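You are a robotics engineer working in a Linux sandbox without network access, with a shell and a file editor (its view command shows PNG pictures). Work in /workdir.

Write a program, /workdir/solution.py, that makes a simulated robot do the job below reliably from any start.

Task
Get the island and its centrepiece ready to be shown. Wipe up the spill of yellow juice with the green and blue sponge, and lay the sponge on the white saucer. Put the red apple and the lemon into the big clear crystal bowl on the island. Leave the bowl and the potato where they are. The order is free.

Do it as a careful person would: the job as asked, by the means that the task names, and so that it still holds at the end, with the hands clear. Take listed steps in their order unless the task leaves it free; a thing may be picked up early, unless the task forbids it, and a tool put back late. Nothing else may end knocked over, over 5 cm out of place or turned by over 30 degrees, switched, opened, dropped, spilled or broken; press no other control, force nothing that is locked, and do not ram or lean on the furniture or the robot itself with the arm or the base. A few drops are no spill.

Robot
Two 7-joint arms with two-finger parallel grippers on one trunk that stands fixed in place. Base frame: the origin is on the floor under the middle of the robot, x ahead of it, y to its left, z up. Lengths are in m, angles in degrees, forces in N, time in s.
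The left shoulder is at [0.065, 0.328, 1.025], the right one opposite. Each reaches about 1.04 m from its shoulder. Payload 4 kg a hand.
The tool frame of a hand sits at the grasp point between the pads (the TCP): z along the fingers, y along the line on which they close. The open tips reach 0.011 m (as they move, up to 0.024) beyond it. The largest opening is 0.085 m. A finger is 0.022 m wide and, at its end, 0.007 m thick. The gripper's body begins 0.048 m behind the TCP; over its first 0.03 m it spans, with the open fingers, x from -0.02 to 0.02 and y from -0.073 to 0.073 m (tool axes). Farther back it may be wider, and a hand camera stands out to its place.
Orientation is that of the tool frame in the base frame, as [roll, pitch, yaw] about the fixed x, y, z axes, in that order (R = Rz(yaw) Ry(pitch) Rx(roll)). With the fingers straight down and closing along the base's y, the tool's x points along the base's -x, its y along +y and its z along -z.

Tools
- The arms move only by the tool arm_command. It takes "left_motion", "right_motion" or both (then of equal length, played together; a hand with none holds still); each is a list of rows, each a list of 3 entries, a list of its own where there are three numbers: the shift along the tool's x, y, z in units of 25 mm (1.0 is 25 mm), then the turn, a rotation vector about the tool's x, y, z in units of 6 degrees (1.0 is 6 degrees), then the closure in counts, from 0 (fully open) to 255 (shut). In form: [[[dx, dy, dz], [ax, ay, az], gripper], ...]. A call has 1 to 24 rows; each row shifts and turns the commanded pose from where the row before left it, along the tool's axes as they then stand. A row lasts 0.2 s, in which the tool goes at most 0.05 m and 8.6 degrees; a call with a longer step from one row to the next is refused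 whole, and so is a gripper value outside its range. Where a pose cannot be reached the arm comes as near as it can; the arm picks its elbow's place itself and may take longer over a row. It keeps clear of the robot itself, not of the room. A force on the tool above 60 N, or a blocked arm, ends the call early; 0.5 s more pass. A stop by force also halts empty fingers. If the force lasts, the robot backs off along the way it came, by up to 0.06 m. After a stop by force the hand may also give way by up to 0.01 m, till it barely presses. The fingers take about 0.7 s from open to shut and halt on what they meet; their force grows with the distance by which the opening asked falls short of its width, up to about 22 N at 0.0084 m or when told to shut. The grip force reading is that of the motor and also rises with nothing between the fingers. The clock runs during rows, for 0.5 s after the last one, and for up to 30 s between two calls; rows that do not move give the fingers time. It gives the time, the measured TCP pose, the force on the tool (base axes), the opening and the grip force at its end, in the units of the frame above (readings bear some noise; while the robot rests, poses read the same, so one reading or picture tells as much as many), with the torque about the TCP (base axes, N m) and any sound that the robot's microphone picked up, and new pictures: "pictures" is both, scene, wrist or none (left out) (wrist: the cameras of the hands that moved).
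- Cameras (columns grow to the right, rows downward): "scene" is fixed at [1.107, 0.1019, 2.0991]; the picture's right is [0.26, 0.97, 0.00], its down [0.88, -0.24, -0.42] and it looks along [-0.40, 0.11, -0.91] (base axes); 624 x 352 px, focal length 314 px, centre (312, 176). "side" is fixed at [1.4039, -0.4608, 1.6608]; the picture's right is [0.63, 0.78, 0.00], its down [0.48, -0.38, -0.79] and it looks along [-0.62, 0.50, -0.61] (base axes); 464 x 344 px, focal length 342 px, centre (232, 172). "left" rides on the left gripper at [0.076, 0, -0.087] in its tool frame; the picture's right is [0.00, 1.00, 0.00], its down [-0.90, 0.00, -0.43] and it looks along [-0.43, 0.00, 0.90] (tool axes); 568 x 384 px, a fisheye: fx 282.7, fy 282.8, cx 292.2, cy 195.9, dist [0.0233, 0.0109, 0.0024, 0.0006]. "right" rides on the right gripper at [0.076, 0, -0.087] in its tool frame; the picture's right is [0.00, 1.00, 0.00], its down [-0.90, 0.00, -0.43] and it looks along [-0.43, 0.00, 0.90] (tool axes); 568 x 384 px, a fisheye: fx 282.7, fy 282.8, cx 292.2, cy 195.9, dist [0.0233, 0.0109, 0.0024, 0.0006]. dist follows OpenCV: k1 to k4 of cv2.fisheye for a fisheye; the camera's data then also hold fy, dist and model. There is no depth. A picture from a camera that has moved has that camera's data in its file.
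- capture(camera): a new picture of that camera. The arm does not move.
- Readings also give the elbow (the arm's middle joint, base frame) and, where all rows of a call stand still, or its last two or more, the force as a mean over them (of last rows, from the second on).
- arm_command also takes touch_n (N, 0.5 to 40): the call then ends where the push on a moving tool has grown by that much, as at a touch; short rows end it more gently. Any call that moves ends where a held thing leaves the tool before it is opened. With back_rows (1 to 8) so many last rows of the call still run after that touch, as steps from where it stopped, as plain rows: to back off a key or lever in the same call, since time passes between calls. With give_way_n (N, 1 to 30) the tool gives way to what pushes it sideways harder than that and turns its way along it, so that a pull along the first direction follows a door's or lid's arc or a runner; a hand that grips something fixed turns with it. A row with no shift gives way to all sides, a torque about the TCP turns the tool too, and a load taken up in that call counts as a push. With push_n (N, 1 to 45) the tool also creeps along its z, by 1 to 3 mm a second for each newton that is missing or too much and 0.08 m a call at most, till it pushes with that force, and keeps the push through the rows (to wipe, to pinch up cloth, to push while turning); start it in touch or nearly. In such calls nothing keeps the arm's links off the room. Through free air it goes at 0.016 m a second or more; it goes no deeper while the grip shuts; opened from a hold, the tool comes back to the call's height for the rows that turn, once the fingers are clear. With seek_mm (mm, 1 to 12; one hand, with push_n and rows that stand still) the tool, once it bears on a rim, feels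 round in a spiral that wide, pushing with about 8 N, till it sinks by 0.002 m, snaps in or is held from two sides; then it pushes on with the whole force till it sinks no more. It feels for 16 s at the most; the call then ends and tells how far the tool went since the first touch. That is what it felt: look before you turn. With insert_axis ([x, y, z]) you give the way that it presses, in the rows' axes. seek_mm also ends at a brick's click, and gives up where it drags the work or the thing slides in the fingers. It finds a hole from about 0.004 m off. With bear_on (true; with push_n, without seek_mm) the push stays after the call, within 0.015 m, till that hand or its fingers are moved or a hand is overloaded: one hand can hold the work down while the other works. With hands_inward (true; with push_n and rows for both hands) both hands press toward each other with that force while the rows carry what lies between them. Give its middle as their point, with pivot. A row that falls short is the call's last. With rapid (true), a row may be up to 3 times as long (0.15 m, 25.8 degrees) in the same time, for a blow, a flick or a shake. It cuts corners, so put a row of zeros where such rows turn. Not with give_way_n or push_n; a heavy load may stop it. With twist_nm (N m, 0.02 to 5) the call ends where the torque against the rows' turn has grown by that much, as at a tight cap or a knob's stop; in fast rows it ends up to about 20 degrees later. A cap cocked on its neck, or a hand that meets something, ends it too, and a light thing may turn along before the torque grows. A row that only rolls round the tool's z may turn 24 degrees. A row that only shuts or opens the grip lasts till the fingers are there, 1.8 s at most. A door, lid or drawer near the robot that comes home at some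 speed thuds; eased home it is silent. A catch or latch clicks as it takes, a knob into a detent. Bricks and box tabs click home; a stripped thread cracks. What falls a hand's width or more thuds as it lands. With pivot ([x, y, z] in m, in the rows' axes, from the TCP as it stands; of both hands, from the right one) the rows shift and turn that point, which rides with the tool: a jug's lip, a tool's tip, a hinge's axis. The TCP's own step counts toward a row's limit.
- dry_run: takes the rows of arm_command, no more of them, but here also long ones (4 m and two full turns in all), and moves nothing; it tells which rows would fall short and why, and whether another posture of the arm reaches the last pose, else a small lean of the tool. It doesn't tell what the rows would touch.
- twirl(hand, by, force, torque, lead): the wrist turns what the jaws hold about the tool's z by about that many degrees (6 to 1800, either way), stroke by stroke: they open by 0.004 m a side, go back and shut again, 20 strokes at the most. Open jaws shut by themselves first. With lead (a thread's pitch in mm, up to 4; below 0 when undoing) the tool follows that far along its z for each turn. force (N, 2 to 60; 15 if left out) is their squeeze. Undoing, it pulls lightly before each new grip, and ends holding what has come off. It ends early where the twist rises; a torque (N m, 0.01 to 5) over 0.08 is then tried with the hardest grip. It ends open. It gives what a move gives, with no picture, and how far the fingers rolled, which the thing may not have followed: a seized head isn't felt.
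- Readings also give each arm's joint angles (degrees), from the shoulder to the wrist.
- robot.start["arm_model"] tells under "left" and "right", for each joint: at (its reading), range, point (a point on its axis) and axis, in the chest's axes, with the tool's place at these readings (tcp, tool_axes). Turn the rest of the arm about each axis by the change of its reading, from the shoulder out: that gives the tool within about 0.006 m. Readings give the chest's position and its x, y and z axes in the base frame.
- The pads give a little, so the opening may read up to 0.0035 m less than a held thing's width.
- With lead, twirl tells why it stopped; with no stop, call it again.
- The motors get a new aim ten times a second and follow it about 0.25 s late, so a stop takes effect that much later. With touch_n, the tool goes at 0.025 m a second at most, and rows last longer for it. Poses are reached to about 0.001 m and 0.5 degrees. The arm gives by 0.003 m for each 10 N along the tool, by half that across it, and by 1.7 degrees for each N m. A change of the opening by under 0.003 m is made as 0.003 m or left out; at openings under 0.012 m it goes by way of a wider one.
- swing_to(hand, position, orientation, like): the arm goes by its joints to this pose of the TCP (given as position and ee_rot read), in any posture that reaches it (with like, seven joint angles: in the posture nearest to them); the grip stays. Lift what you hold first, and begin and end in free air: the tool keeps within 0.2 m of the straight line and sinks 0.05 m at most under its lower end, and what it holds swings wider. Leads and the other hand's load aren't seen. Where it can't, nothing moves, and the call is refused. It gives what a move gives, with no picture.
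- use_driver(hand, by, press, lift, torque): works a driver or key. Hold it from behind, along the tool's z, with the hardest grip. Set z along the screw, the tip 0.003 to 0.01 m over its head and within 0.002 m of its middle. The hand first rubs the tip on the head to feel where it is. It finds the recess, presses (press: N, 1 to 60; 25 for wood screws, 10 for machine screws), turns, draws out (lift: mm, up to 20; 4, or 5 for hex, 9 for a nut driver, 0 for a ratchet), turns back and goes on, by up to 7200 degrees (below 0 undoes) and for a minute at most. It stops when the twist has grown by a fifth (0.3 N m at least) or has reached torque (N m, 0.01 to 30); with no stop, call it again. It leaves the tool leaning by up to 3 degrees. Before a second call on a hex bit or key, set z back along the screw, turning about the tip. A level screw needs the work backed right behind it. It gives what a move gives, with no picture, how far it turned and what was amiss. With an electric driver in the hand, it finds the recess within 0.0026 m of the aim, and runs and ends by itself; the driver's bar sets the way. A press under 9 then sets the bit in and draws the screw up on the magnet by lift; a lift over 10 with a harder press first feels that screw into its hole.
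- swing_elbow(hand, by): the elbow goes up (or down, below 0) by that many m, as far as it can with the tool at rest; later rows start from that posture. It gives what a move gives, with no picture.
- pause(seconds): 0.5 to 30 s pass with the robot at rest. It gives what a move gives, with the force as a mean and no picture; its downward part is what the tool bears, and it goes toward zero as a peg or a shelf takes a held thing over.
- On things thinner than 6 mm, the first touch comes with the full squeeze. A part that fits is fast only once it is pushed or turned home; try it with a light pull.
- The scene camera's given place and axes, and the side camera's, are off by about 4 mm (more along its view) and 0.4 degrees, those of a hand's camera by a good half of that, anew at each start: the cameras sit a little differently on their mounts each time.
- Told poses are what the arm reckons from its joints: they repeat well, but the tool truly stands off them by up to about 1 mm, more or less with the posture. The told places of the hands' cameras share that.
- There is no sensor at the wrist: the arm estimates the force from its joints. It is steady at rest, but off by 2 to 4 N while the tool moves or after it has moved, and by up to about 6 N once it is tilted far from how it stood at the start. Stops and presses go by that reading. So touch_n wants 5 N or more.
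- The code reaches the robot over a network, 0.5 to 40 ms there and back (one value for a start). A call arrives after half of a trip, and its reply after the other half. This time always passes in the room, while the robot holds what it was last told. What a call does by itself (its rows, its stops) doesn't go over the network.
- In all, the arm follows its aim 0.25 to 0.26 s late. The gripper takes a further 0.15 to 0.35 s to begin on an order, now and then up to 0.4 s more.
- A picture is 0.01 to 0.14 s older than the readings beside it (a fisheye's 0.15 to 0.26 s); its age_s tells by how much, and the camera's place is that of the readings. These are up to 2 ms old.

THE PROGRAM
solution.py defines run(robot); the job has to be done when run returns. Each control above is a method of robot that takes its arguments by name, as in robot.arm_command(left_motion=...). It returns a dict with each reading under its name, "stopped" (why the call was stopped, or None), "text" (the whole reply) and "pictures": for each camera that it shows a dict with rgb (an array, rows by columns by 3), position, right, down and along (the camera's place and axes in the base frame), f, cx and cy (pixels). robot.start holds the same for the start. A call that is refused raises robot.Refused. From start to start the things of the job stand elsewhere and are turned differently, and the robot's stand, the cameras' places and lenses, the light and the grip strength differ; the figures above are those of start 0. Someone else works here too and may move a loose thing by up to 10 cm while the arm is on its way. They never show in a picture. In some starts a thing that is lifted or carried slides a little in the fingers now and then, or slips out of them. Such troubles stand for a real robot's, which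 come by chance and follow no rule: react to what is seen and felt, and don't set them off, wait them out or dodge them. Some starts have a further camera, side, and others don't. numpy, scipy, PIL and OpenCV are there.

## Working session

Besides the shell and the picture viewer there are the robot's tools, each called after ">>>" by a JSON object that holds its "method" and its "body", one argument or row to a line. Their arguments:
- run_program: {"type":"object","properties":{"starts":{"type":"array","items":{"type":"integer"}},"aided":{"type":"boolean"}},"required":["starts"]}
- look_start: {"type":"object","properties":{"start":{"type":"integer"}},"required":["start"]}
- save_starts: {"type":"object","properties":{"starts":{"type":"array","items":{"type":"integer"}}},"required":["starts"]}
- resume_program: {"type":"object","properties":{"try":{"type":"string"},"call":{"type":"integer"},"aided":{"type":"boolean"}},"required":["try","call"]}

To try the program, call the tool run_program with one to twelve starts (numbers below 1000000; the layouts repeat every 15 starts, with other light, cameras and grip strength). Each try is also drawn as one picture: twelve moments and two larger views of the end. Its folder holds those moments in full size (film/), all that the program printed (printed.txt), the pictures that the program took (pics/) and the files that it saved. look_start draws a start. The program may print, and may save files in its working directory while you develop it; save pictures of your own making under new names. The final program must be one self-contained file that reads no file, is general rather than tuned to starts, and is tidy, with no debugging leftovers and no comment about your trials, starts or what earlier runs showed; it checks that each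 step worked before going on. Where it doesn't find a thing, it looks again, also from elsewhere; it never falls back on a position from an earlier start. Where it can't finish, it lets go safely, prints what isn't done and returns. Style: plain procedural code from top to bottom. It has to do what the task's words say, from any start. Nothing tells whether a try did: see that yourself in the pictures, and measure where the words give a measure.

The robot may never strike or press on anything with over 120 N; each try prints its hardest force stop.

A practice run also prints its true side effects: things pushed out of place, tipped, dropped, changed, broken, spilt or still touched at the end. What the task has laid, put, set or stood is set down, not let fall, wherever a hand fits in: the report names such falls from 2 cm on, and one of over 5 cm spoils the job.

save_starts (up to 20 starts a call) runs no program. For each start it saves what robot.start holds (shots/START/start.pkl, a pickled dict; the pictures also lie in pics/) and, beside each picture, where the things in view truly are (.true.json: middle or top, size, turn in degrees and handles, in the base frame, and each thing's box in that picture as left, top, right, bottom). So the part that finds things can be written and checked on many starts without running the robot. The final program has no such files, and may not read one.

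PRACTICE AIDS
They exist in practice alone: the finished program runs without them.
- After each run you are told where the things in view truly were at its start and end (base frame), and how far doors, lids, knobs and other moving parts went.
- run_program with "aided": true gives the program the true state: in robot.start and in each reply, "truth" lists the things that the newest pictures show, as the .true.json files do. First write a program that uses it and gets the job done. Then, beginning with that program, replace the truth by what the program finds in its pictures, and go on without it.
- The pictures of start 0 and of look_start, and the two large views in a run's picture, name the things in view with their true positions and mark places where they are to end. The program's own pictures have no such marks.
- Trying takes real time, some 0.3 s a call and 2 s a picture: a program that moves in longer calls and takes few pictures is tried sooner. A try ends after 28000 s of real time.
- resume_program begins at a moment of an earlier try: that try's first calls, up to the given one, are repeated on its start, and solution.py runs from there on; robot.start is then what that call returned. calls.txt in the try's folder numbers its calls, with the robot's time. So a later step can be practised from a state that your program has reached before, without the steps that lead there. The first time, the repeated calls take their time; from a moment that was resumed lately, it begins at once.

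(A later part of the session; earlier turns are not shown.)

View /workdir/dev/o.png

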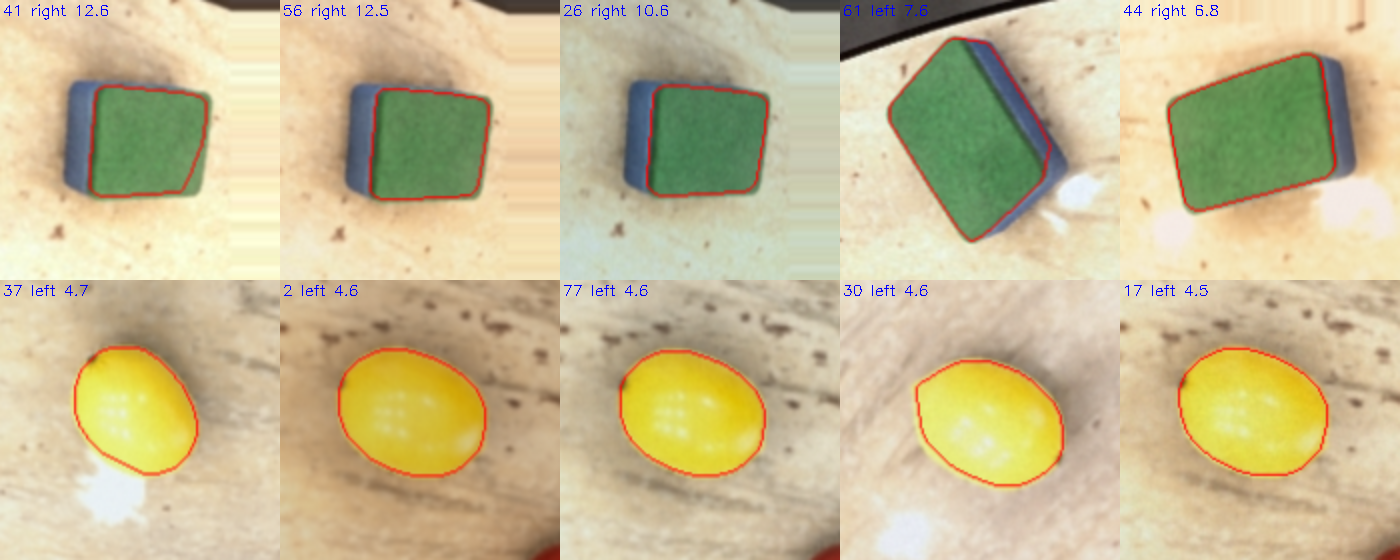

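```bash
cd /workdir; ls; ls dev runs; cat dev/p1_vision.py
```

```text
dev
pics
runs
shots
solution.py
start0
dev:
acc.npy
bowlcrop.py
bowlopt.py
col.py
col2.py
common.py
ev.py
ev2.py
ev3.py
ev4.py
ev5.py
exp1.py
exp2.py
exp3.py
lib.py
log.sh
m_left0.png
m_left1.png
m_right0.png
m_right1.png
m_scene0.png
m_scene1.png
m_side0.png
m_side1.png
mont.py
o.png
o2.png
p1_vision.py
sheet.py
sil.py
sym.py
t.py
vox.py

runs:
005_start1
006_start1
006_start3
007_start1
007_start3
"""Put the lemon and the apple into the crystal bowl, wipe up the juice, lay the sponge on the saucer.

Lengths are in metres, angles in degrees, places in the robot's base frame.
"""
import itertools

import cv2
import numpy as np
from scipy import ndimage
from scipy.optimize import least_squares, minimize
from scipy.spatial import cKDTree
from scipy.spatial.transform import Rotation

# ---------------------------------------------------------------- measures

UP = np.array([0.0, 0.0, 1.0])
TOP = 0.925                                  # height of the island
SIDE = {"left": 1, "right": -1}
SHOULDER = {hand: np.array([0.06, 0.33 * side, 1.0248]) for hand, side in SIDE.items()}
UPPER_ARM, FOREARM, WRIST_TO_TCP = 0.4208, 0.3144, 0.3095
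REACH = 0.7335                               # from shoulder to wrist, with the elbow all but straight
FULL_OPENING = 0.085
FINGERTIP_PIXELS = [(198.7, 238), (385.1, 238)]   # inner corners of the open fingers in a well-mounted hand camera

# The hand as balls (x, y, z, radius) in the tool frame: wrist, plug, cameras, knuckles, pads.
HAND = np.array([(0, 0, z, 0.0385) for z in np.arange(-0.125, -0.26, -0.015)]
                + [(0, 0, -0.28, 0.045), (0, 0, -0.31, 0.05)]
                + [(-0.043, 0, z, 0.019) for z in (-0.097, -0.112)]
                + [(0.08, 0, -0.103, 0.025), (0.066, 0.03, -0.157, 0.022), (0.066, -0.03, -0.157, 0.022)]
                + [(0, y, z, 0.024) for y in (-0.058, 0.058) for z in (-0.04, -0.06, -0.08)]
                + [(0, y, z, 0.015) for y in (-0.047, 0.047) for z in (0.003, -0.02)])

# Half the length, width and height of the loose things.
HALF = {"apple": (0.037, 0.037, 0.0325), "lemon": (0.039, 0.029, 0.0285),
        "potato": (0.046, 0.032, 0.026), "sponge": (0.045, 0.030, 0.016)}
SAUCER_RADIUS, SAUCER_HEIGHT, SAUCER_FLOOR = 0.0745, 0.02, 0.01

# A quarter of the bowl's rim: bearing from its long axis, radius, height. Each end dips to a spout.
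BOWL_RIM = np.array([
    (0, 0.176, 0.173), (6, 0.174, 0.182), (12, 0.169, 0.195), (18, 0.166, 0.209), (24, 0.162, 0.233),
    (30, 0.158, 0.259), (33, 0.153, 0.275), (36, 0.150, 0.285), (39, 0.146, 0.288), (42, 0.141, 0.284),
    (45, 0.134, 0.269), (48, 0.129, 0.249), (54, 0.119, 0.219), (57, 0.113, 0.206), (60, 0.110, 0.195),
    (63, 0.110, 0.190), (66, 0.113, 0.188), (69, 0.121, 0.187), (72, 0.127, 0.187), (75, 0.130, 0.190),
    (78, 0.130, 0.194), (84, 0.124, 0.199), (90, 0.118, 0.203)])
BOWL_FLOOR, BOWL_FLOOR_RADIUS = 0.035, 0.073

# The map on which pictures are laid out as if seen from straight above.
CELL = 0.004
MAP = np.stack(np.meshgrid(np.arange(0.08, 1.4, CELL), np.arange(-1.2, 1.2, CELL), indexing="ij"), -1)


# ---------------------------------------------------------------- geometry

def norm(vectors):
    return np.linalg.norm(vectors, axis=-1)


def unit(vectors):
    return vectors / norm(vectors)[..., None]


def turn(axis, degrees):
    return cv2.Rodrigues(np.radians(degrees) * np.asarray(axis, float))[0]


def heading(degrees):
    angle = np.radians(degrees)
    return np.stack([np.cos(angle), np.sin(angle), 0 * angle], -1)


def bearing(vector):
    return np.degrees(np.arctan2(vector[1], vector[0]))


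def wrap(degrees, period=360):
    return (degrees + period / 2) % period - period / 2


def above(place, height):
    """The point at this height over the island, straight above or below the place."""
    return np.array([place[0], place[1], TOP + height])


def bowl_outline(place, yaw, step, share=1.0):
    """Points round the bowl's wall, at this share of the way from its floor up to its rim."""
    around = np.arange(0, 360, step)
    folded = abs(wrap(around, 180))
    radius = BOWL_FLOOR_RADIUS + share * (np.interp(folded, BOWL_RIM[:, 0], BOWL_RIM[:, 1]) - BOWL_FLOOR_RADIUS)
    height = BOWL_FLOOR + share * (np.interp(folded, BOWL_RIM[:, 0], BOWL_RIM[:, 2]) - BOWL_FLOOR)
    return above(place, 0) + radius[:, None] * heading(around + yaw) + height[:, None] * UP


def surface(name, half):
    """Points on a thing about its middle: a rounded box, a blunt ball or an ellipsoid."""
    rise = np.radians(np.arange(-80, 81, 16))[:, None, None]
    power = 0.7 if name == "apple" else 1.0
    ball = (np.cos(rise) ** power * heading(np.arange(7.5, 360, 15))
            + np.sign(rise) * abs(np.sin(rise)) ** power * UP).reshape(-1, 3)
    if name == "sponge":
        return np.sign(ball) * (np.array(half) - 0.005) + 0.005 * ball
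    return ball * half


# ---------------------------------------------------------------- cameras

def fisheye_radius(view, angle):
    return angle * (1 + sum(k * angle ** (2 * i + 2) for i, k in enumerate(view["dist"])))


def project(view, points):
    x, y, z = np.moveaxis((points - view["position"]) @ view["axes"].T, -1, 0)
    if "dist" in view:
        off = np.hypot(x, y) + 1e-9
        scale = fisheye_radius(view, np.arctan2(off, z)) / off
    else:
        scale = 1 / np.maximum(z, 1e-3)
    return np.stack([view["cx"] + view["f"] * scale * x, view["cy"] + view["f"] * scale * y], -1)


def rays(view, pixels):
    flat = (pixels - np.array([view["cx"], view["cy"]])) / view["f"]
    if "dist" in view:
        angles = np.linspace(0, 1.5, 300)
        off = norm(flat) + 1e-9
        flat = flat * (np.tan(np.interp(off, fisheye_radius(view, angles), angles)) / off)[..., None]
    return unit(flat @ view["axes"][:2] + view["axes"][2])


def hit(view, directions, height):
    """Where rays of this camera meet the level plane at this height over the island."""
    drop = np.minimum(directions[..., 2:], -1e-3)
    return view["position"] + directions * (TOP + height - view["position"][2]) / drop


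def sample(view, image, points):
    """The image's values at these points of the room, zero outside the picture."""
    pixels = project(view, points).astype(np.float32)
    values = cv2.remap(image.astype(np.float32), pixels.reshape(len(pixels), -1, 2), None, cv2.INTER_LINEAR)
    return values.reshape(points.shape[:-1])


def mapped(view, image, height):
    return sample(view, image, np.dstack([MAP, np.full(MAP.shape[:2], TOP + height)]))


def shifted(layer, offset):
    """A map whose cells hold what the layer has at this offset from them."""
    move = np.float32([[1, 0, -offset[1] / CELL], [0, 1, -offset[0] / CELL]])
    return cv2.warpAffine(layer, move, layer.shape[::-1])


def grown(mask, pixels):
    disc = cv2.getStructuringElement(cv2.MORPH_ELLIPSE, (2 * pixels + 1, 2 * pixels + 1))
    return cv2.dilate(mask.astype(np.uint8), disc) > 0


def mount_error(picture):
    """How far a hand camera stands from its told place, along its own axes, judged by the open fingertips."""
    down, across = np.gradient(cv2.GaussianBlur(picture["rgb"][..., 0].astype(np.float32), (0, 0), 1))
    left = 175 + np.median(across[255:272, 175:225], 0).argmax()
    right = 365 + np.median(across[255:272, 365:415], 0).argmin()
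    row = 218 + np.median(down[218:262, np.r_[left - 17:left - 6, right + 7:right + 18]], 1).argmin()
    middles = []
    for corners in (FINGERTIP_PIXELS, [(left, row), (right, row)]):
        pair = rays(dict(picture, axes=np.eye(3)), np.array(corners, float))
        middles.append(pair.mean(0) * FULL_OPENING / norm(pair[1] - pair[0]))
    error = middles[0] - middles[1]
    return error if norm(error) < 0.013 else np.zeros(3)


def tool_pose(reading, hand):
    rotation = Rotation.from_euler("xyz", reading[hand + "_ee_rot"], degrees=True).as_matrix()
    return np.array(reading[hand + "_position"]), rotation


def arm_balls(reading, hand):
    place, rotation = tool_pose(reading, hand)
    joints = [SHOULDER[hand] - 0.28 * UP, SHOULDER[hand], reading[hand + "_elbow"],
              place - WRIST_TO_TCP * rotation[:, 2]]
    links = np.vstack([np.linspace(a, b, 12) for a, b in zip(joints, joints[1:])])
    return np.vstack([np.c_[links, np.full(len(links), 0.058)],
                      np.c_[place + HAND[:, :3] @ rotation.T, HAND[:, 3]]])


def make_view(picture, reading, error=(0, 0, 0)):
    """A picture with its colours measured against the stone's, and with the robot's arms marked."""
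    view = dict(picture, axes=np.array([picture["right"], picture["down"], picture["along"]]))
    view["position"] = picture["position"] + np.array(error) @ view["axes"]
    rgb = picture["rgb"].astype(np.float32)
    rows, columns = rgb.shape[:2]

    hidden = np.zeros((rows, columns), np.uint8)
    for *centre, radius in np.vstack([arm_balls(reading, hand) for hand in SIDE]):
        toward = centre - view["position"]
        if toward @ view["axes"][2] > radius:
            across = unit(np.cross(toward, view["axes"][0]))
            ring = heading(np.arange(0, 360, 20))[:, :2] @ [across, np.cross(unit(toward), across)]
            cv2.fillPoly(hidden, [project(view, centre + 1.05 * radius * ring).astype(np.int32)], 1)
    view["open"] = hidden == 0
    view["inner"] = ndimage.binary_erosion(view["open"], iterations=3)

    ground = hit(view, rays(view, np.moveaxis(np.mgrid[:rows:4, :columns:4][::-1], 0, -1)), 0)
    ahead = view["open"][::4, ::4] & (ground[..., 0] > 0.25) & (norm(ground[..., :2] - (0.6, 0)) < 0.8)
    stone = rgb[::4, ::4][ahead if ahead.sum() > 1500 else view["open"][::4, ::4]]
    stone = np.median(stone[stone.sum(1) > 0.5 * np.percentile(stone.sum(1), 75)], 0)
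    relative = (cv2.GaussianBlur(rgb, (0, 0), 0.7) + 10) / (stone + 10)
    view["red"] = np.log(relative[..., 0] / relative[..., 1])
    view["yellow"] = np.log(relative[..., 1] / relative[..., 2])
    view["light"] = relative.mean(2)
    view["white"] = relative[..., 2]

    grey = rgb.mean(2)
    behind = cv2.medianBlur(grey.astype(np.uint8), 15 if "dist" in view else 9).astype(np.float32)
    on_stone = view["open"] & ~grown(behind < 0.55 * stone.mean(), 4)
    view["lines"] = np.clip((behind - grey) / (behind + 20) - 0.03, 0, 0.2) * 5 * on_stone
    return view


# ---------------------------------------------------------------- finding things

def colour_mask(view, name):
    red, yellow, light = view["red"], view["yellow"], view["light"]
    if name == "apple":
        mask = (red > 0.42) & (red > 0.9 * yellow)
    elif name == "lemon":
        mask = (yellow > 0.46) & (abs(red) < 0.05 + 0.15 * yellow) & (light > 0.3)
    elif name == "potato":
        mask = (yellow > 0.22) & (red > 0.03 + 0.17 * yellow) & (red < 0.42) & (light > 0.3)
    else:
        mask = ((red < -0.25) & (light < 0.85)) | ((yellow < -0.36) & (red < -0.15) & (light < 0.85))
    return ndimage.binary_opening(mask & (light > 0.12), iterations=2 if "dist" in view else 1)


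def outlines(mask, least=25):
    """Convex outlines of the mask's largest patches."""
    contours = cv2.findContours(mask.astype(np.uint8), cv2.RETR_EXTERNAL, cv2.CHAIN_APPROX_SIMPLE)[0]
    contours = sorted(contours, key=cv2.contourArea, reverse=True)[:3]
    return [cv2.convexHull(contour)[:, 0] for contour in contours if cv2.contourArea(contour) >= least]


def fit_outline(view, outline, name, half, base):
    """Place and yaw at which a thing, lying at the base height, best fills this outline."""
    directions = rays(view, outline)
    middle = unit(directions.max(0) + directions.min(0))
    guess = hit(view, middle, base + half[2])
    distance = norm(guess - view["position"])
    across = unit(np.cross(middle, view["axes"][0]))
    fan = heading(np.arange(0, 360, 10))[:, :2] @ [across, np.cross(middle, across)]

    def extents(toward):
        return distance * (toward @ fan.T / (toward @ middle)[:, None]).max(0)

    def misses(pose):
        points = above(pose, base + half[2]) + shape @ turn(UP, pose[2]).T
        return extents(points - view["position"]) - seen

    shape, seen = surface(name, half), extents(directions)
    start = min(([*guess[:2], yaw] for yaw in range(10, 190, 15)), key=lambda pose: norm(misses(pose)))
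    fit = least_squares(misses, start, loss="soft_l1", f_scale=0.002, x_scale=[1, 1, 2000], max_nfev=25)
    whole = view["inner"][outline[:, 1], outline[:, 0]].all()
    return {"place": above(fit.x, base + half[2]), "yaw": fit.x[2], "half": half,
            "doubt": abs(fit.fun).mean() * (1 if whole else 1.5) + 0.004 * distance / middle[2] ** 2}


def find_thing(views, name, base=0.0):
    """The best sighting of the apple, lemon, potato or sponge, or None."""
    sightings = []
    for view in views:
        for outline in outlines(colour_mask(view, name)):
            if norm(hit(view, rays(view, outline.mean(0)), base)[:2]) < 1.6:
                sightings.append(fit_outline(view, outline, name, HALF[name], base))
    return min((s for s in sightings if s["doubt"] < 0.015), key=lambda s: s["doubt"], default=None)


def find_saucer(views):
    """The saucer is a smooth disc that is whiter than what lies round it, all the way round."""
    ways = heading(np.arange(0, 360, 10))
    best, sighting = 0.55, None
    for view in views:
        white = mapped(view, view["white"], SAUCER_HEIGHT)
        shown = (mapped(view, view["open"], SAUCER_HEIGHT) > 0.99).astype(np.float32)
        plain = mapped(view, (view["white"] > 0.85) & (view["yellow"] < 0.03), SAUCER_HEIGHT)
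        edge, count = np.zeros_like(white), np.zeros_like(white)
        for way in ways:
            inner, outer = (SAUCER_RADIUS - 0.007) * way, (SAUCER_RADIUS + 0.006) * way
            both = shifted(shown, inner) * shifted(shown, outer)
            step = shifted(white, inner) - np.minimum(shifted(white, outer), shifted(white, outer - 0.004 * way))
            uneven = abs(shifted(white, inner) - shifted(white, 0.8 * inner))
            edge += both * np.clip((step - uneven) / 0.05, -1, 1) * shifted(plain, inner)
            count += both
        score = cv2.GaussianBlur(edge / np.maximum(count, 0.7 * len(ways)), (0, 0), 0.8)
        if score.max() > best:
            best = score.max()
            sighting = {"place": above(MAP.reshape(-1, 2)[score.argmax()], SAUCER_FLOOR), "score": best}
    return sighting


def fit_bowl(views, place, yaw):
    """Shift and turn the rim until it lies on the dark lines that the glass shows."""
    pose = np.array([place[0], place[1], yaw])
    for blur, stride in ((0.006, 0.008), (0.002, 0.002)):
        layers = [cv2.GaussianBlur(v["lines"], (0, 0), blur * v["f"] / norm(above(pose, 0.2) - v["position"]))
                  for v in views]

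        def mismatch(trial):
            rim = bowl_outline(trial, trial[2], 1.5)
            return -np.mean([sample(view, layer, rim) for view, layer in zip(views, layers)])

        simplex = pose + stride * np.array([(0, 0, 0), (1, 0, 0), (0, 1, 0), (0, 0, 400)])
        fit = minimize(mismatch, pose, method="Nelder-Mead", options={"initial_simplex": simplex, "maxfev": 90})
        pose = fit.x
    return {"place": above(pose, 0), "yaw": pose[2], "score": -fit.fun}


def find_bowl(views):
    """Try the rim at every place and yaw of the map, then refine the best matches."""
    layers = {}
    for level in range(17, 30):
        layer = sum(mapped(view, view["lines"], level / 100) for view in views)
        layers[level] = cv2.GaussianBlur(layer, (0, 0), 1.5) - cv2.GaussianBlur(layer, (0, 0), 6)
    matches = []
    for yaw in range(0, 180, 6):
        score = sum(shifted(layers[round(100 * (point[2] - TOP))], point) for point in bowl_outline((0, 0), yaw, 6))
        matches.append((score.max(), yaw, MAP.reshape(-1, 2)[score.argmax()]))
    best = max((fit_bowl(views, place, yaw) for _, yaw, place in sorted(matches)[-4:]), key=lambda b: b["score"])
    return best if best["score"] > 0.1 else None


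def juice_map(view):
    """Map cells where this picture shows juice, and cells that it shows without glare or anything in front."""
    things = np.zeros(view["red"].shape, np.uint8)
    for name in HALF:
        for outline in outlines(colour_mask(view, name), 300 if "dist" in view else 25):
            cv2.fillConvexPoly(things, outline, 1)
    free = view["open"] & ~grown(things | (view["light"] < 0.45), 7 if "dist" in view else 3)
    shown = mapped(view, free, 0) > 0.99
    tint = cv2.GaussianBlur(mapped(view, view["yellow"] - view["red"], 0), (0, 0), 0.7)
    stone = shown
    for _ in range(2):
        weight = cv2.blur(stone.astype(np.float32), (45, 45))
        excess = tint - cv2.blur(tint * stone, (45, 45)) / np.maximum(weight, 1e-3)
        stone = shown & (excess < 0.08)
    return shown & (excess > 0.12) & (tint > 0.1), shown


def find_spill(views, near=None):
    """The points of the largest patch of juice, or None."""
    wet = np.any([juice_map(view)[0] for view in views], 0) & (norm(MAP) < 1.1)
    if near is not None:
        wet &= norm(MAP - near[:2]) < 0.15
    labels, count = ndimage.label(ndimage.binary_opening(wet, iterations=2))
    sizes = np.bincount(labels.ravel())[1:]
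    if not count or sizes.max() * CELL ** 2 < 0.001:
        return None
    points = MAP[wet & grown(labels == sizes.argmax() + 1, 4)]
    return {"place": above(points.mean(0), 0), "points": points}
```

```bash
cd /workdir/dev; cat lib.py; echo ------; cat bowlopt.py; echo ------; cat exp3.py; echo -----
```

```text
import numpy as np, cv2
from scipy.spatial.transform import Rotation as Rot
UP=np.array([0,0,1.])
S={}
def unit(v): return v/np.linalg.norm(v)
def turn(axis,deg): return Rot.from_rotvec(np.radians(deg)*unit(np.asarray(axis,float))).as_matrix()
def att(yaw,tilt=0,spin=0):
    return turn(UP,yaw)@turn([0,1,0],-tilt)@np.diag([1.,-1,-1])@turn(UP,spin)
def pose(h):
    r=S['r'];return np.array(r[h+'_position']),Rot.from_euler('xyz',r[h+'_ee_rot'],degrees=True).as_matrix()
def show(tag,h):
    r=S['r'];print(tag,'t',r['time_s'],r[h+'_position'],r[h+'_ee_rot'],'F',r[h+'_contact_force'],'M',r[h+'_moment'],'w',r[h+'_gripper_width'],r[h+'_grasp_force'],'q',r[h+'_joint angles'],'E',r[h+'_elbow'],'stop',r['stopped'])
    extra=[l for l in r['text'].split('\n') if not l.startswith(('left_','right_','time_s','chest','left joints','right joints'))]
    if extra: print('   ',extra)
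def fk(m,q):
    R=np.eye(3);t=np.zeros(3);pts=[];ax=[]
    for i in range(7):
        p=np.array(m['point'][i]);pts.append(R@p+t);ax.append(R@unit(np.array(m['axis'][i])))
        Q=turn(m['axis'][i],q[i]-m['at'][i]);t=t+R@(p-Q@p);R=R@Q
    return np.array(pts),np.array(ax),R@np.array(m['tcp'])+t,R@np.array(m['tool_axes']).T
def sang(a,b,ax): return np.degrees(np.arctan2(np.cross(a,b)@ax,a@b-(a@ax)*(b@ax)))
def posture(h,p,R,swivel):
    m=S['model'][h];pts,ax,tcp,R0=fk(m,np.zeros(7))
    sh=np.array([pts[0][0],pts[0][1],pts[1][2]])+S['chest'];a=pts[3][2]-pts[1][2];b=pts[5][2]-pts[3][2];c=tcp[2]-pts[5][2]
    W=p-c*R[:,2];d=min(np.linalg.norm(W-sh),a+b-1e-4);u=unit(W-sh)
    x=(a*a-b*b+d*d)/(2*d);E=sh+x*u+np.sqrt(max(a*a-x*x,0))*(turn(u,swivel)@unit(UP-u*u[2]))
    F=np.eye(3);q=[]
    for i,v in zip((0,2,4),(unit(E-sh),unit(W-E),R[:,2])):
        v=F.T@v
        roll=sang(np.cross(ax[i+1],UP),v,ax[i]);pitch=np.degrees(np.arccos(np.clip(v[2],-1,1)))
        q+=[roll,pitch];F=F@turn(ax[i],roll)@turn(ax[i+1],pitch)
    q.append(sang(R0[:,0],F.T@R[:,0],ax[6]))
    return np.array(q)
def init(robot):
    S['robot']=robot;S['r']=robot.start;S['g']={'left':0,'right':0}
    S['model']=robot.start.get('arm_model');S['chest']=np.array(robot.start['chest position'])
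def rows_to(h,way,step=0.04,ang=8):
    p,R=pose(h);rows=[]
    for q,Q in way:
        q=np.array(q,float);rv=Rot.from_matrix(R.T@Q).as_rotvec()
        n=max(1,int(np.ceil(max(np.linalg.norm(q-p)/step,np.degrees(np.linalg.norm(rv))/ang))))
        for i in range(n):
            rows.append([(R.T@(q-p)/n/0.025).tolist(),(np.degrees(rv)/n/6).tolist(),S['g'][h]]);R=R@Rot.from_rotvec(rv/n).as_matrix()
        p=q
    return rows
def play(h,rows,tag='',**k):
    for i in range(0,len(rows),24):
        S['r']=S['robot'].arm_command(**{h+'_motion':rows[i:i+24]},**k)
        show(tag,h)
        if S['r']['stopped']:break
def go(h,way,step=0.04,tag='go',**k): play(h,rows_to(h,way,step),tag+str(np.round(way[-1][0],4)),**k)
def grip(h,g):
    S['g'][h]=g;play(h,[[[0,0,0],[0,0,0],g]]*2,'grip%d'%g)
def swing(h,p,R,sw=None):
    k={} if sw is None else {'like':posture(h,np.array(p),R,sw).tolist()}
    try:
        S['r']=S['robot'].swing_to(hand=h,position=list(map(float,p)),orientation=Rot.from_matrix(R).as_euler('xyz',degrees=True).tolist(),**k);show('swing %s'%np.round(k.get('like',0)),h)
    except S['robot'].Refused as e: print('refused',e,k)
def cap(c):
    r=S['robot'].capture(camera=c);return r
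def truth(r):
    t=r['truth']
    if isinstance(t,dict): t=t.get('things',t)
    return {x['name']:x for x in t}
------
from scipy.spatial import cKDTree
from scipy.optimize import minimize
RIM=np.array([(0,.176,.173),(6,.174,.182),(12,.169,.195),(18,.166,.209),(24,.162,.233),(30,.158,.259),(33,.153,.275),(36,.150,.285),(39,.146,.288),(42,.141,.284),(45,.134,.269),(48,.129,.249),(54,.119,.219),(57,.113,.206),(60,.110,.195),(63,.110,.190),(66,.113,.188),(69,.121,.187),(72,.127,.187),(75,.130,.190),(78,.130,.194),(84,.124,.199),(90,.118,.203)])
az=np.arange(0,360,1.);f=90-abs(az%180-90);r=np.interp(f,RIM[:,0],RIM[:,1]);z=np.interp(f,RIM[:,0],RIM[:,2])
t=np.linspace(0,1,80)[:,None];rr=.075+(r-.075)*t;zz=.039+(z-.039)*t
WALL=np.stack([rr*np.cos(np.radians(az)),rr*np.sin(np.radians(az)),zz],-1).reshape(-1,3)
H=[(0,0,z,.0385) for z in np.arange(-.125,-.26,-.015)]+[(0,0,-.28,.045),(0,0,-.31,.05),(-.043,0,-.097,.019),(-.043,0,-.112,.019),(.08,0,-.103,.025)]
for s in(-1,1): H+=[(0,s*.058,z,.024) for z in(-.04,-.06,-.08)]+[(0,s*.047,z,.015) for z in(0.003,-.02)]+[(.066,s*.03,-.157,.022)]
H=np.array(H)
def best(c,yaw,sh,margin,reach=0.733,ahead=0.005,rad=0.036):
    tree=cKDTree(WALL@turn(UP,yaw).T+c)
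    def pr(v): return c+v[:3]*.1,att(*(v[3:]*30))
    def con(v):
        p,R=pr(v);d=tree.query(H[:,:3]@R.T+p)[0]-H[:,3]-margin;o=p+ahead*R[:,2]
        return np.r_[d,reach-np.linalg.norm(p-.3095*R[:,2]-sh),tree.query(o)[0]-rad,o[2]-c[2]-.039-rad]*10
    y0=np.degrees(np.arctan2(*(c-sh)[1::-1]));out=[]
    for sp in(-30,0,30):
      for dy in (-10,0,10):
        res=minimize(lambda v:v[2]+0.002*(v[5]**2+v[0]**2+v[1]**2),np.array([0,0,1.7,(y0+dy)/30,55/30,sp/30]),constraints={'type':'ineq','fun':con},bounds=[(-.6,.6)]*2+[(.6,2.5),(-2,2),(0.5,2.5),(-3,3)],method='SLSQP',options={'maxiter':60})
        if con(res.x).min()>-.005: out.append((res.fun,res.x))
    v=min(out,key=lambda o:o[0])[1];return v[:3]*.1,v[3:]*30,np.where(con(v)<.003)[0]
------
def run(robot):
    init(robot);T=truth(robot.start)
    c=np.array(T['crystal bowl']['centre']);c[2]=.925;yaw=T['crystal bowl']['yaw']
    h='left' if c[1]>0 else 'right';sh=np.array([.06,.33 if h=='left' else -.33,1.0248])
    first=True
    for name,rad,gs in (('lemon',.029,(72,82,92)),('apple',.036,(22,32,42))):
        pb,a,k=best(c,yaw,sh,(0.003 if first else 0.0) if h=='left' else 0.009,reach=.734,rad=rad-0.005);print(name,pb,a);pb=pb+c
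        p=np.array(T[name]['centre']);y0=np.degrees(np.arctan2(*(p-sh)[1::-1]))
        y=y0 if name=='apple' else (T[name]['yaw']-y0+90)%180-90+y0
        R=att(y)
        if first: swing(h,p+.15*UP,R,-25 if h=='left' else 25)
        else: go(h,[(p+.15*UP,R)])
        first=False;grip(h,0)
        go(h,[(p+.07*UP,R)]);cap(h)
        go(h,[(p+.007*UP,R)],0.025)
        for g in gs: grip(h,g)
        d=-att(yaw+180,20)[:,2];way=[]
        for s in (0.22,0.18,0.14,0.1,0.06,0.03,0):
            t=a[1]
            while np.linalg.norm(pb+s*d-.3095*att(a[0],t)[:,2]-sh)>.7345: t+=.25
            way.append((pb+s*d,att(a[0],t,a[2])))
        go(h,[(p+.12*UP,R)])
        go(h,[(way[0][0]-0.2*att(a[0])[:,0],way[0][1]),way[0]])
        go(h,way[1:],0.015,touch_n=6);print(truth(cap(h)).get(name))
        grip(h,0 if name=='apple' else 55);print(truth(cap(h)))
        go(h,way[::-1][1:],0.02);cap(h)
        go(h,[(way[0][0]-0.2*att(a[0])[:,0],way[0][1])])
    cap('scene')
-----
```

```bash
cd /workdir/dev; cat ev.py; echo -----; cat ev2.py; echo -----; cat ev3.py; echo -----; cat common.py; cat log.sh; cat sheet.py; ls ../runs/007_start1 ../runs/007_start1/pics | head -60
```

```text
import sys,time
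from common import load
from p1_vision import *
SP={0.41:(0.56,0.0),0.18:(0.44,0.15),-0.37:(0.40,-0.40)}
cams=sys.argv[1].split(',')
def one(s):
    d,t=load(s);t0=time.time();V=[make_view(d['pictures'][c],d) for c in cams];o='%2d '%s
    for n in HALF:
        f=find_thing(V,n)
        if f is None: o+='%s NONE       | '%n[:2];continue
        e=norm(f['place'][:2]-t[n]['centre'][:2])*1000 if n in t else -1
        y=f['yaw']
        if n=='lemon': y=t[n]['yaw']
        if n=='sponge': c=np.array(t[n]['corners'])[:,:2];y=bearing(max((c[1]-c[0],c[2]-c[1]),key=norm))
        o+='%s %3d %3d d%2d| '%(n[:2],e,wrap(f['yaw']-y,180),f['doubt']*1000)
    f=find_saucer(V);o+='sau NONE    ' if f is None else 'sau %3d %.2f'%(norm(f['place'][:2]-t['saucer']['centre'][:2])*1000,f['score'])
    b=t['crystal bowl']
    if 'scene' in cams or 'side' in cams:
        f=find_bowl([v for v in V if 'dist' not in v]);o+='|bowl NONE' if f is None else '|bowl %3d %2d %.2f'%(norm(f['place'][:2]-b['centre'][:2])*1000,wrap(f['yaw']-b['yaw'],180),f['score'])
    f=find_spill(V);o+='|sp NONE' if f is None else '|sp %3d %2d'%(norm(f['place'][:2]-SP[b['centre'][1]])*1000,len(f['points'])*.16)
    return o+' %.0fs'%(time.time()-t0)
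if __name__=='__main__':
    from multiprocessing import Pool
    cv2.setNumThreads(1)
    for o in Pool(2).imap(one,eval(sys.argv[2])): print(o)
-----
from ev import *
import collections
def one(s):
    d,t=load(s);out=[]
    for c in cams:
        V=[make_view(d['pictures'][c],d,mount_error(d['pictures'][c]) if c in SIDE else (0,0,0))]
        for n in HALF:
            f=find_thing(V,n)
            if f is None or n not in t: continue
            y=f['yaw']
            if n=='lemon': y=t[n]['yaw']
            if n=='sponge': k=np.array(t[n]['corners'])[:,:2];y=bearing(max((k[1]-k[0],k[2]-k[1]),key=norm))
            out.append((n,s,c,int(norm(f['place'][:2]-t[n]['centre'][:2])*1000),int(wrap(f['yaw']-y,180)),round(float(f['doubt'])*1000,1)))
        f=find_saucer(V)
        if f: out.append(('saucer',s,c,int(norm(f['place'][:2]-t['saucer']['centre'][:2])*1000),0,round(float(f['score']),2)))
        f=find_spill(V)
        if f: out.append(('spill',s,c,int(norm(f['place'][:2]-SP[t['crystal bowl']['centre'][1]])*1000),0,int(len(f['points'])*.16)))
    return out
if __name__=='__main__':
    from multiprocessing import Pool
    cv2.setNumThreads(1);D=collections.defaultdict(list)
    for o in Pool(2).imap(one,eval(sys.argv[2])):
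        for x in o: D[x[0]].append(x[1:])
    for n,L in D.items():
        a=np.array([x[2:] for x in L]);print(n,len(L),'err pct',np.percentile(a[:,0],[50,90]),'worst',sorted(L,key=lambda x:-x[2])[:7])
        if n in HALF:
            for lo,hi in((0,3),(3,4.5),(4.5,7),(7,20)):
                k=(a[:,2]>=lo)&(a[:,2]<hi)
                if k.any(): print('    doubt',lo,hi,k.sum(),'err med/max',np.median(a[k,0]),a[k,0].max(),'yaw max',abs(a[k,1]).max())
-----
import glob,json
from common import load
import p1_vision as V
from p1_vision import *
def runview(f):
    c=json.load(open(f));c['rgb']=cv2.imread(f[:-4]+'png')[:,:,::-1].copy()
    hand='left' if 'left' in f else 'right';A=np.array([c['right'],c['down'],c['along']])
    R=A.T@np.array([[0,1,0],[-.9025,0,-.4306],[-.4306,0,.9025]]);p=c['position']-R@[.0763,0,-.0875]
    rd={}
    for h,s in SIDE.items(): rd.update({h+'_position':[.37,.335*s,1.13],h+'_ee_rot':[180,0,180],h+'_elbow':[.1,.4*s,1.4]})
    rd[hand+'_position']=p;rd[hand+'_ee_rot']=Rotation.from_matrix(R).as_euler('xyz',degrees=True)
    return make_view(c,rd),p
if __name__=='__main__':
    ims=[]
    for run,b in (('006_start1',(1,.18)),('006_start3',(.95,-.37))):
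        for f in sorted(glob.glob(f'../runs/{run}/pics/*t.json')):
            v,p=runview(f)
            if p[0]>.8 and p[2]>1.15:
                r=fit_bowl([v],np.array(b)+.012,169);print(f,((r['place'][:2]-b)*1000).round(1),round(r['yaw'],1),r['score'])
                im=np.dstack([v['lines']*255,v['lines']*255,v['lines']*255+60*~v['open']]).astype(np.uint8)
                for u in project(v,bowl_outline(b,169,3)): cv2.circle(im,tuple(u.astype(int)),1,(0,255,0))
                ims.append(cv2.resize(im,(426,288)))
    cv2.imwrite('o.png',np.vstack([np.hstack(ims[:4]),np.hstack(ims[4:8])]))
    data={'apple':[],'lemon':[]}
    for s in range(80):
        d,t=load(s)
        for c in('left','right'):
            v=make_view(d['pictures'][c],d)
            for n in data:
                for o in outlines(colour_mask(v,n),2500):
                    if o.min()>4 and o[:,0].max()<560 and o[:,1].max()<232: data[n].append(({k:v[k] for k in('position','axes','f','cx','cy','dist')},o,t[n]))
    for n,opts in (('apple',[(1,.037,.037,.034),(.85,.037,.037,.033),(.75,.037,.037,.0325),(.75,.036,.036,.0325),(.65,.036,.036,.0325),(.85,.038,.038,.034)]),('lemon',[(1,.039,.029,.0285),(1,.041,.029,.0285),(1,.039,.028,.028)])):
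        for pw,*half in opts:
            rise=np.radians(np.arange(-80,81,16))[:,None,None];ball=(np.cos(rise)**pw*heading(np.arange(7.5,360,15))+np.sign(rise)*abs(np.sin(rise))**pw*UP).reshape(-1,3)
            V.surface=lambda n,h:ball*h
            r=[(fit_outline(v,o,n,half,0),t) for v,o,t in data[n]];e=np.array([f['place'][:2]-t['centre'][:2] for f,t in r])*1000
            print(n,pw,half,len(r),'bias',e.mean(0).round(1),'sd',e.std(0).round(1),'doubt',np.mean([f['doubt'] for f,t in r]).round(4),'yaw',np.std([wrap(f['yaw']-t['yaw'],180) for f,t in r]).round(1))
-----
import pickle,json,numpy as np,cv2
def load(s):
    d=pickle.load(open(f'/workdir/shots/{s}/start.pkl','rb'))
    t={}
    for c in d['pictures']:
        for x in json.load(open(f'/workdir/shots/{s}/pics/000_{c}.true.json'))['things']: t[x['name']]=x
    return d,t
def proj(c,P):
    P=np.asarray(P,float)-np.asarray(c['position'])
    x=P@np.asarray(c['right']);y=P@np.asarray(c['down']);z=P@np.asarray(c['along'])
    if c.get('model')=='fisheye':
        r=np.hypot(x,y)+1e-12;t=np.arctan2(r,z);k=c['dist']
        td=t*(1+k[0]*t**2+k[1]*t**4+k[2]*t**6+k[3]*t**8)
        return np.stack([c['cx']+c['f']*td*x/r,c['cy']+c['fy']*td*y/r],-1)
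    return np.stack([c['cx']+c['f']*x/z,c['cy']+c['f']*y/z],-1)
sed -E 's/ M \[[^]]*\]//; s/ E \[[^]]*\]//; s/ q \[[^]]*\]//; s/stop None//' $1/printed.txt | cut -c1-${2:-200}
import sys,cv2,numpy as np,os
n=int(sys.argv[1]);w=int(sys.argv[2]);ims=[]
for f in sys.argv[3:]:
    im=cv2.imread(f);im=cv2.resize(im,(w,w*384//568),interpolation=cv2.INTER_AREA if w<im.shape[1] else cv2.INTER_CUBIC);cv2.putText(im,os.path.basename(f)[:-4],(3,15),0,.5,(0,0,255),1);ims.append(im)
while len(ims)%n: ims.append(ims[0]*0)
cv2.imwrite('/workdir/dev/o.png',np.vstack([np.hstack(ims[i:i+n]) for i in range(0,len(ims),n)]))
../runs/007_start1:
calls.txt
film
film.png
pics
printed.txt
solution.py

../runs/007_start1/pics:
000_left.json
000_left.png
000_right.json
000_right.png
000_scene.json
000_scene.png
000_side.json
000_side.png
005_left.json
005_left.png
016_left.json
016_left.png
018_left.json
018_left.png
020_left.json
020_left.png
027_left.json
027_left.png
037_left.json
037_left.png
039_left.json
039_left.png
042_left.json
042_left.png
044_scene.json
044_scene.png
```

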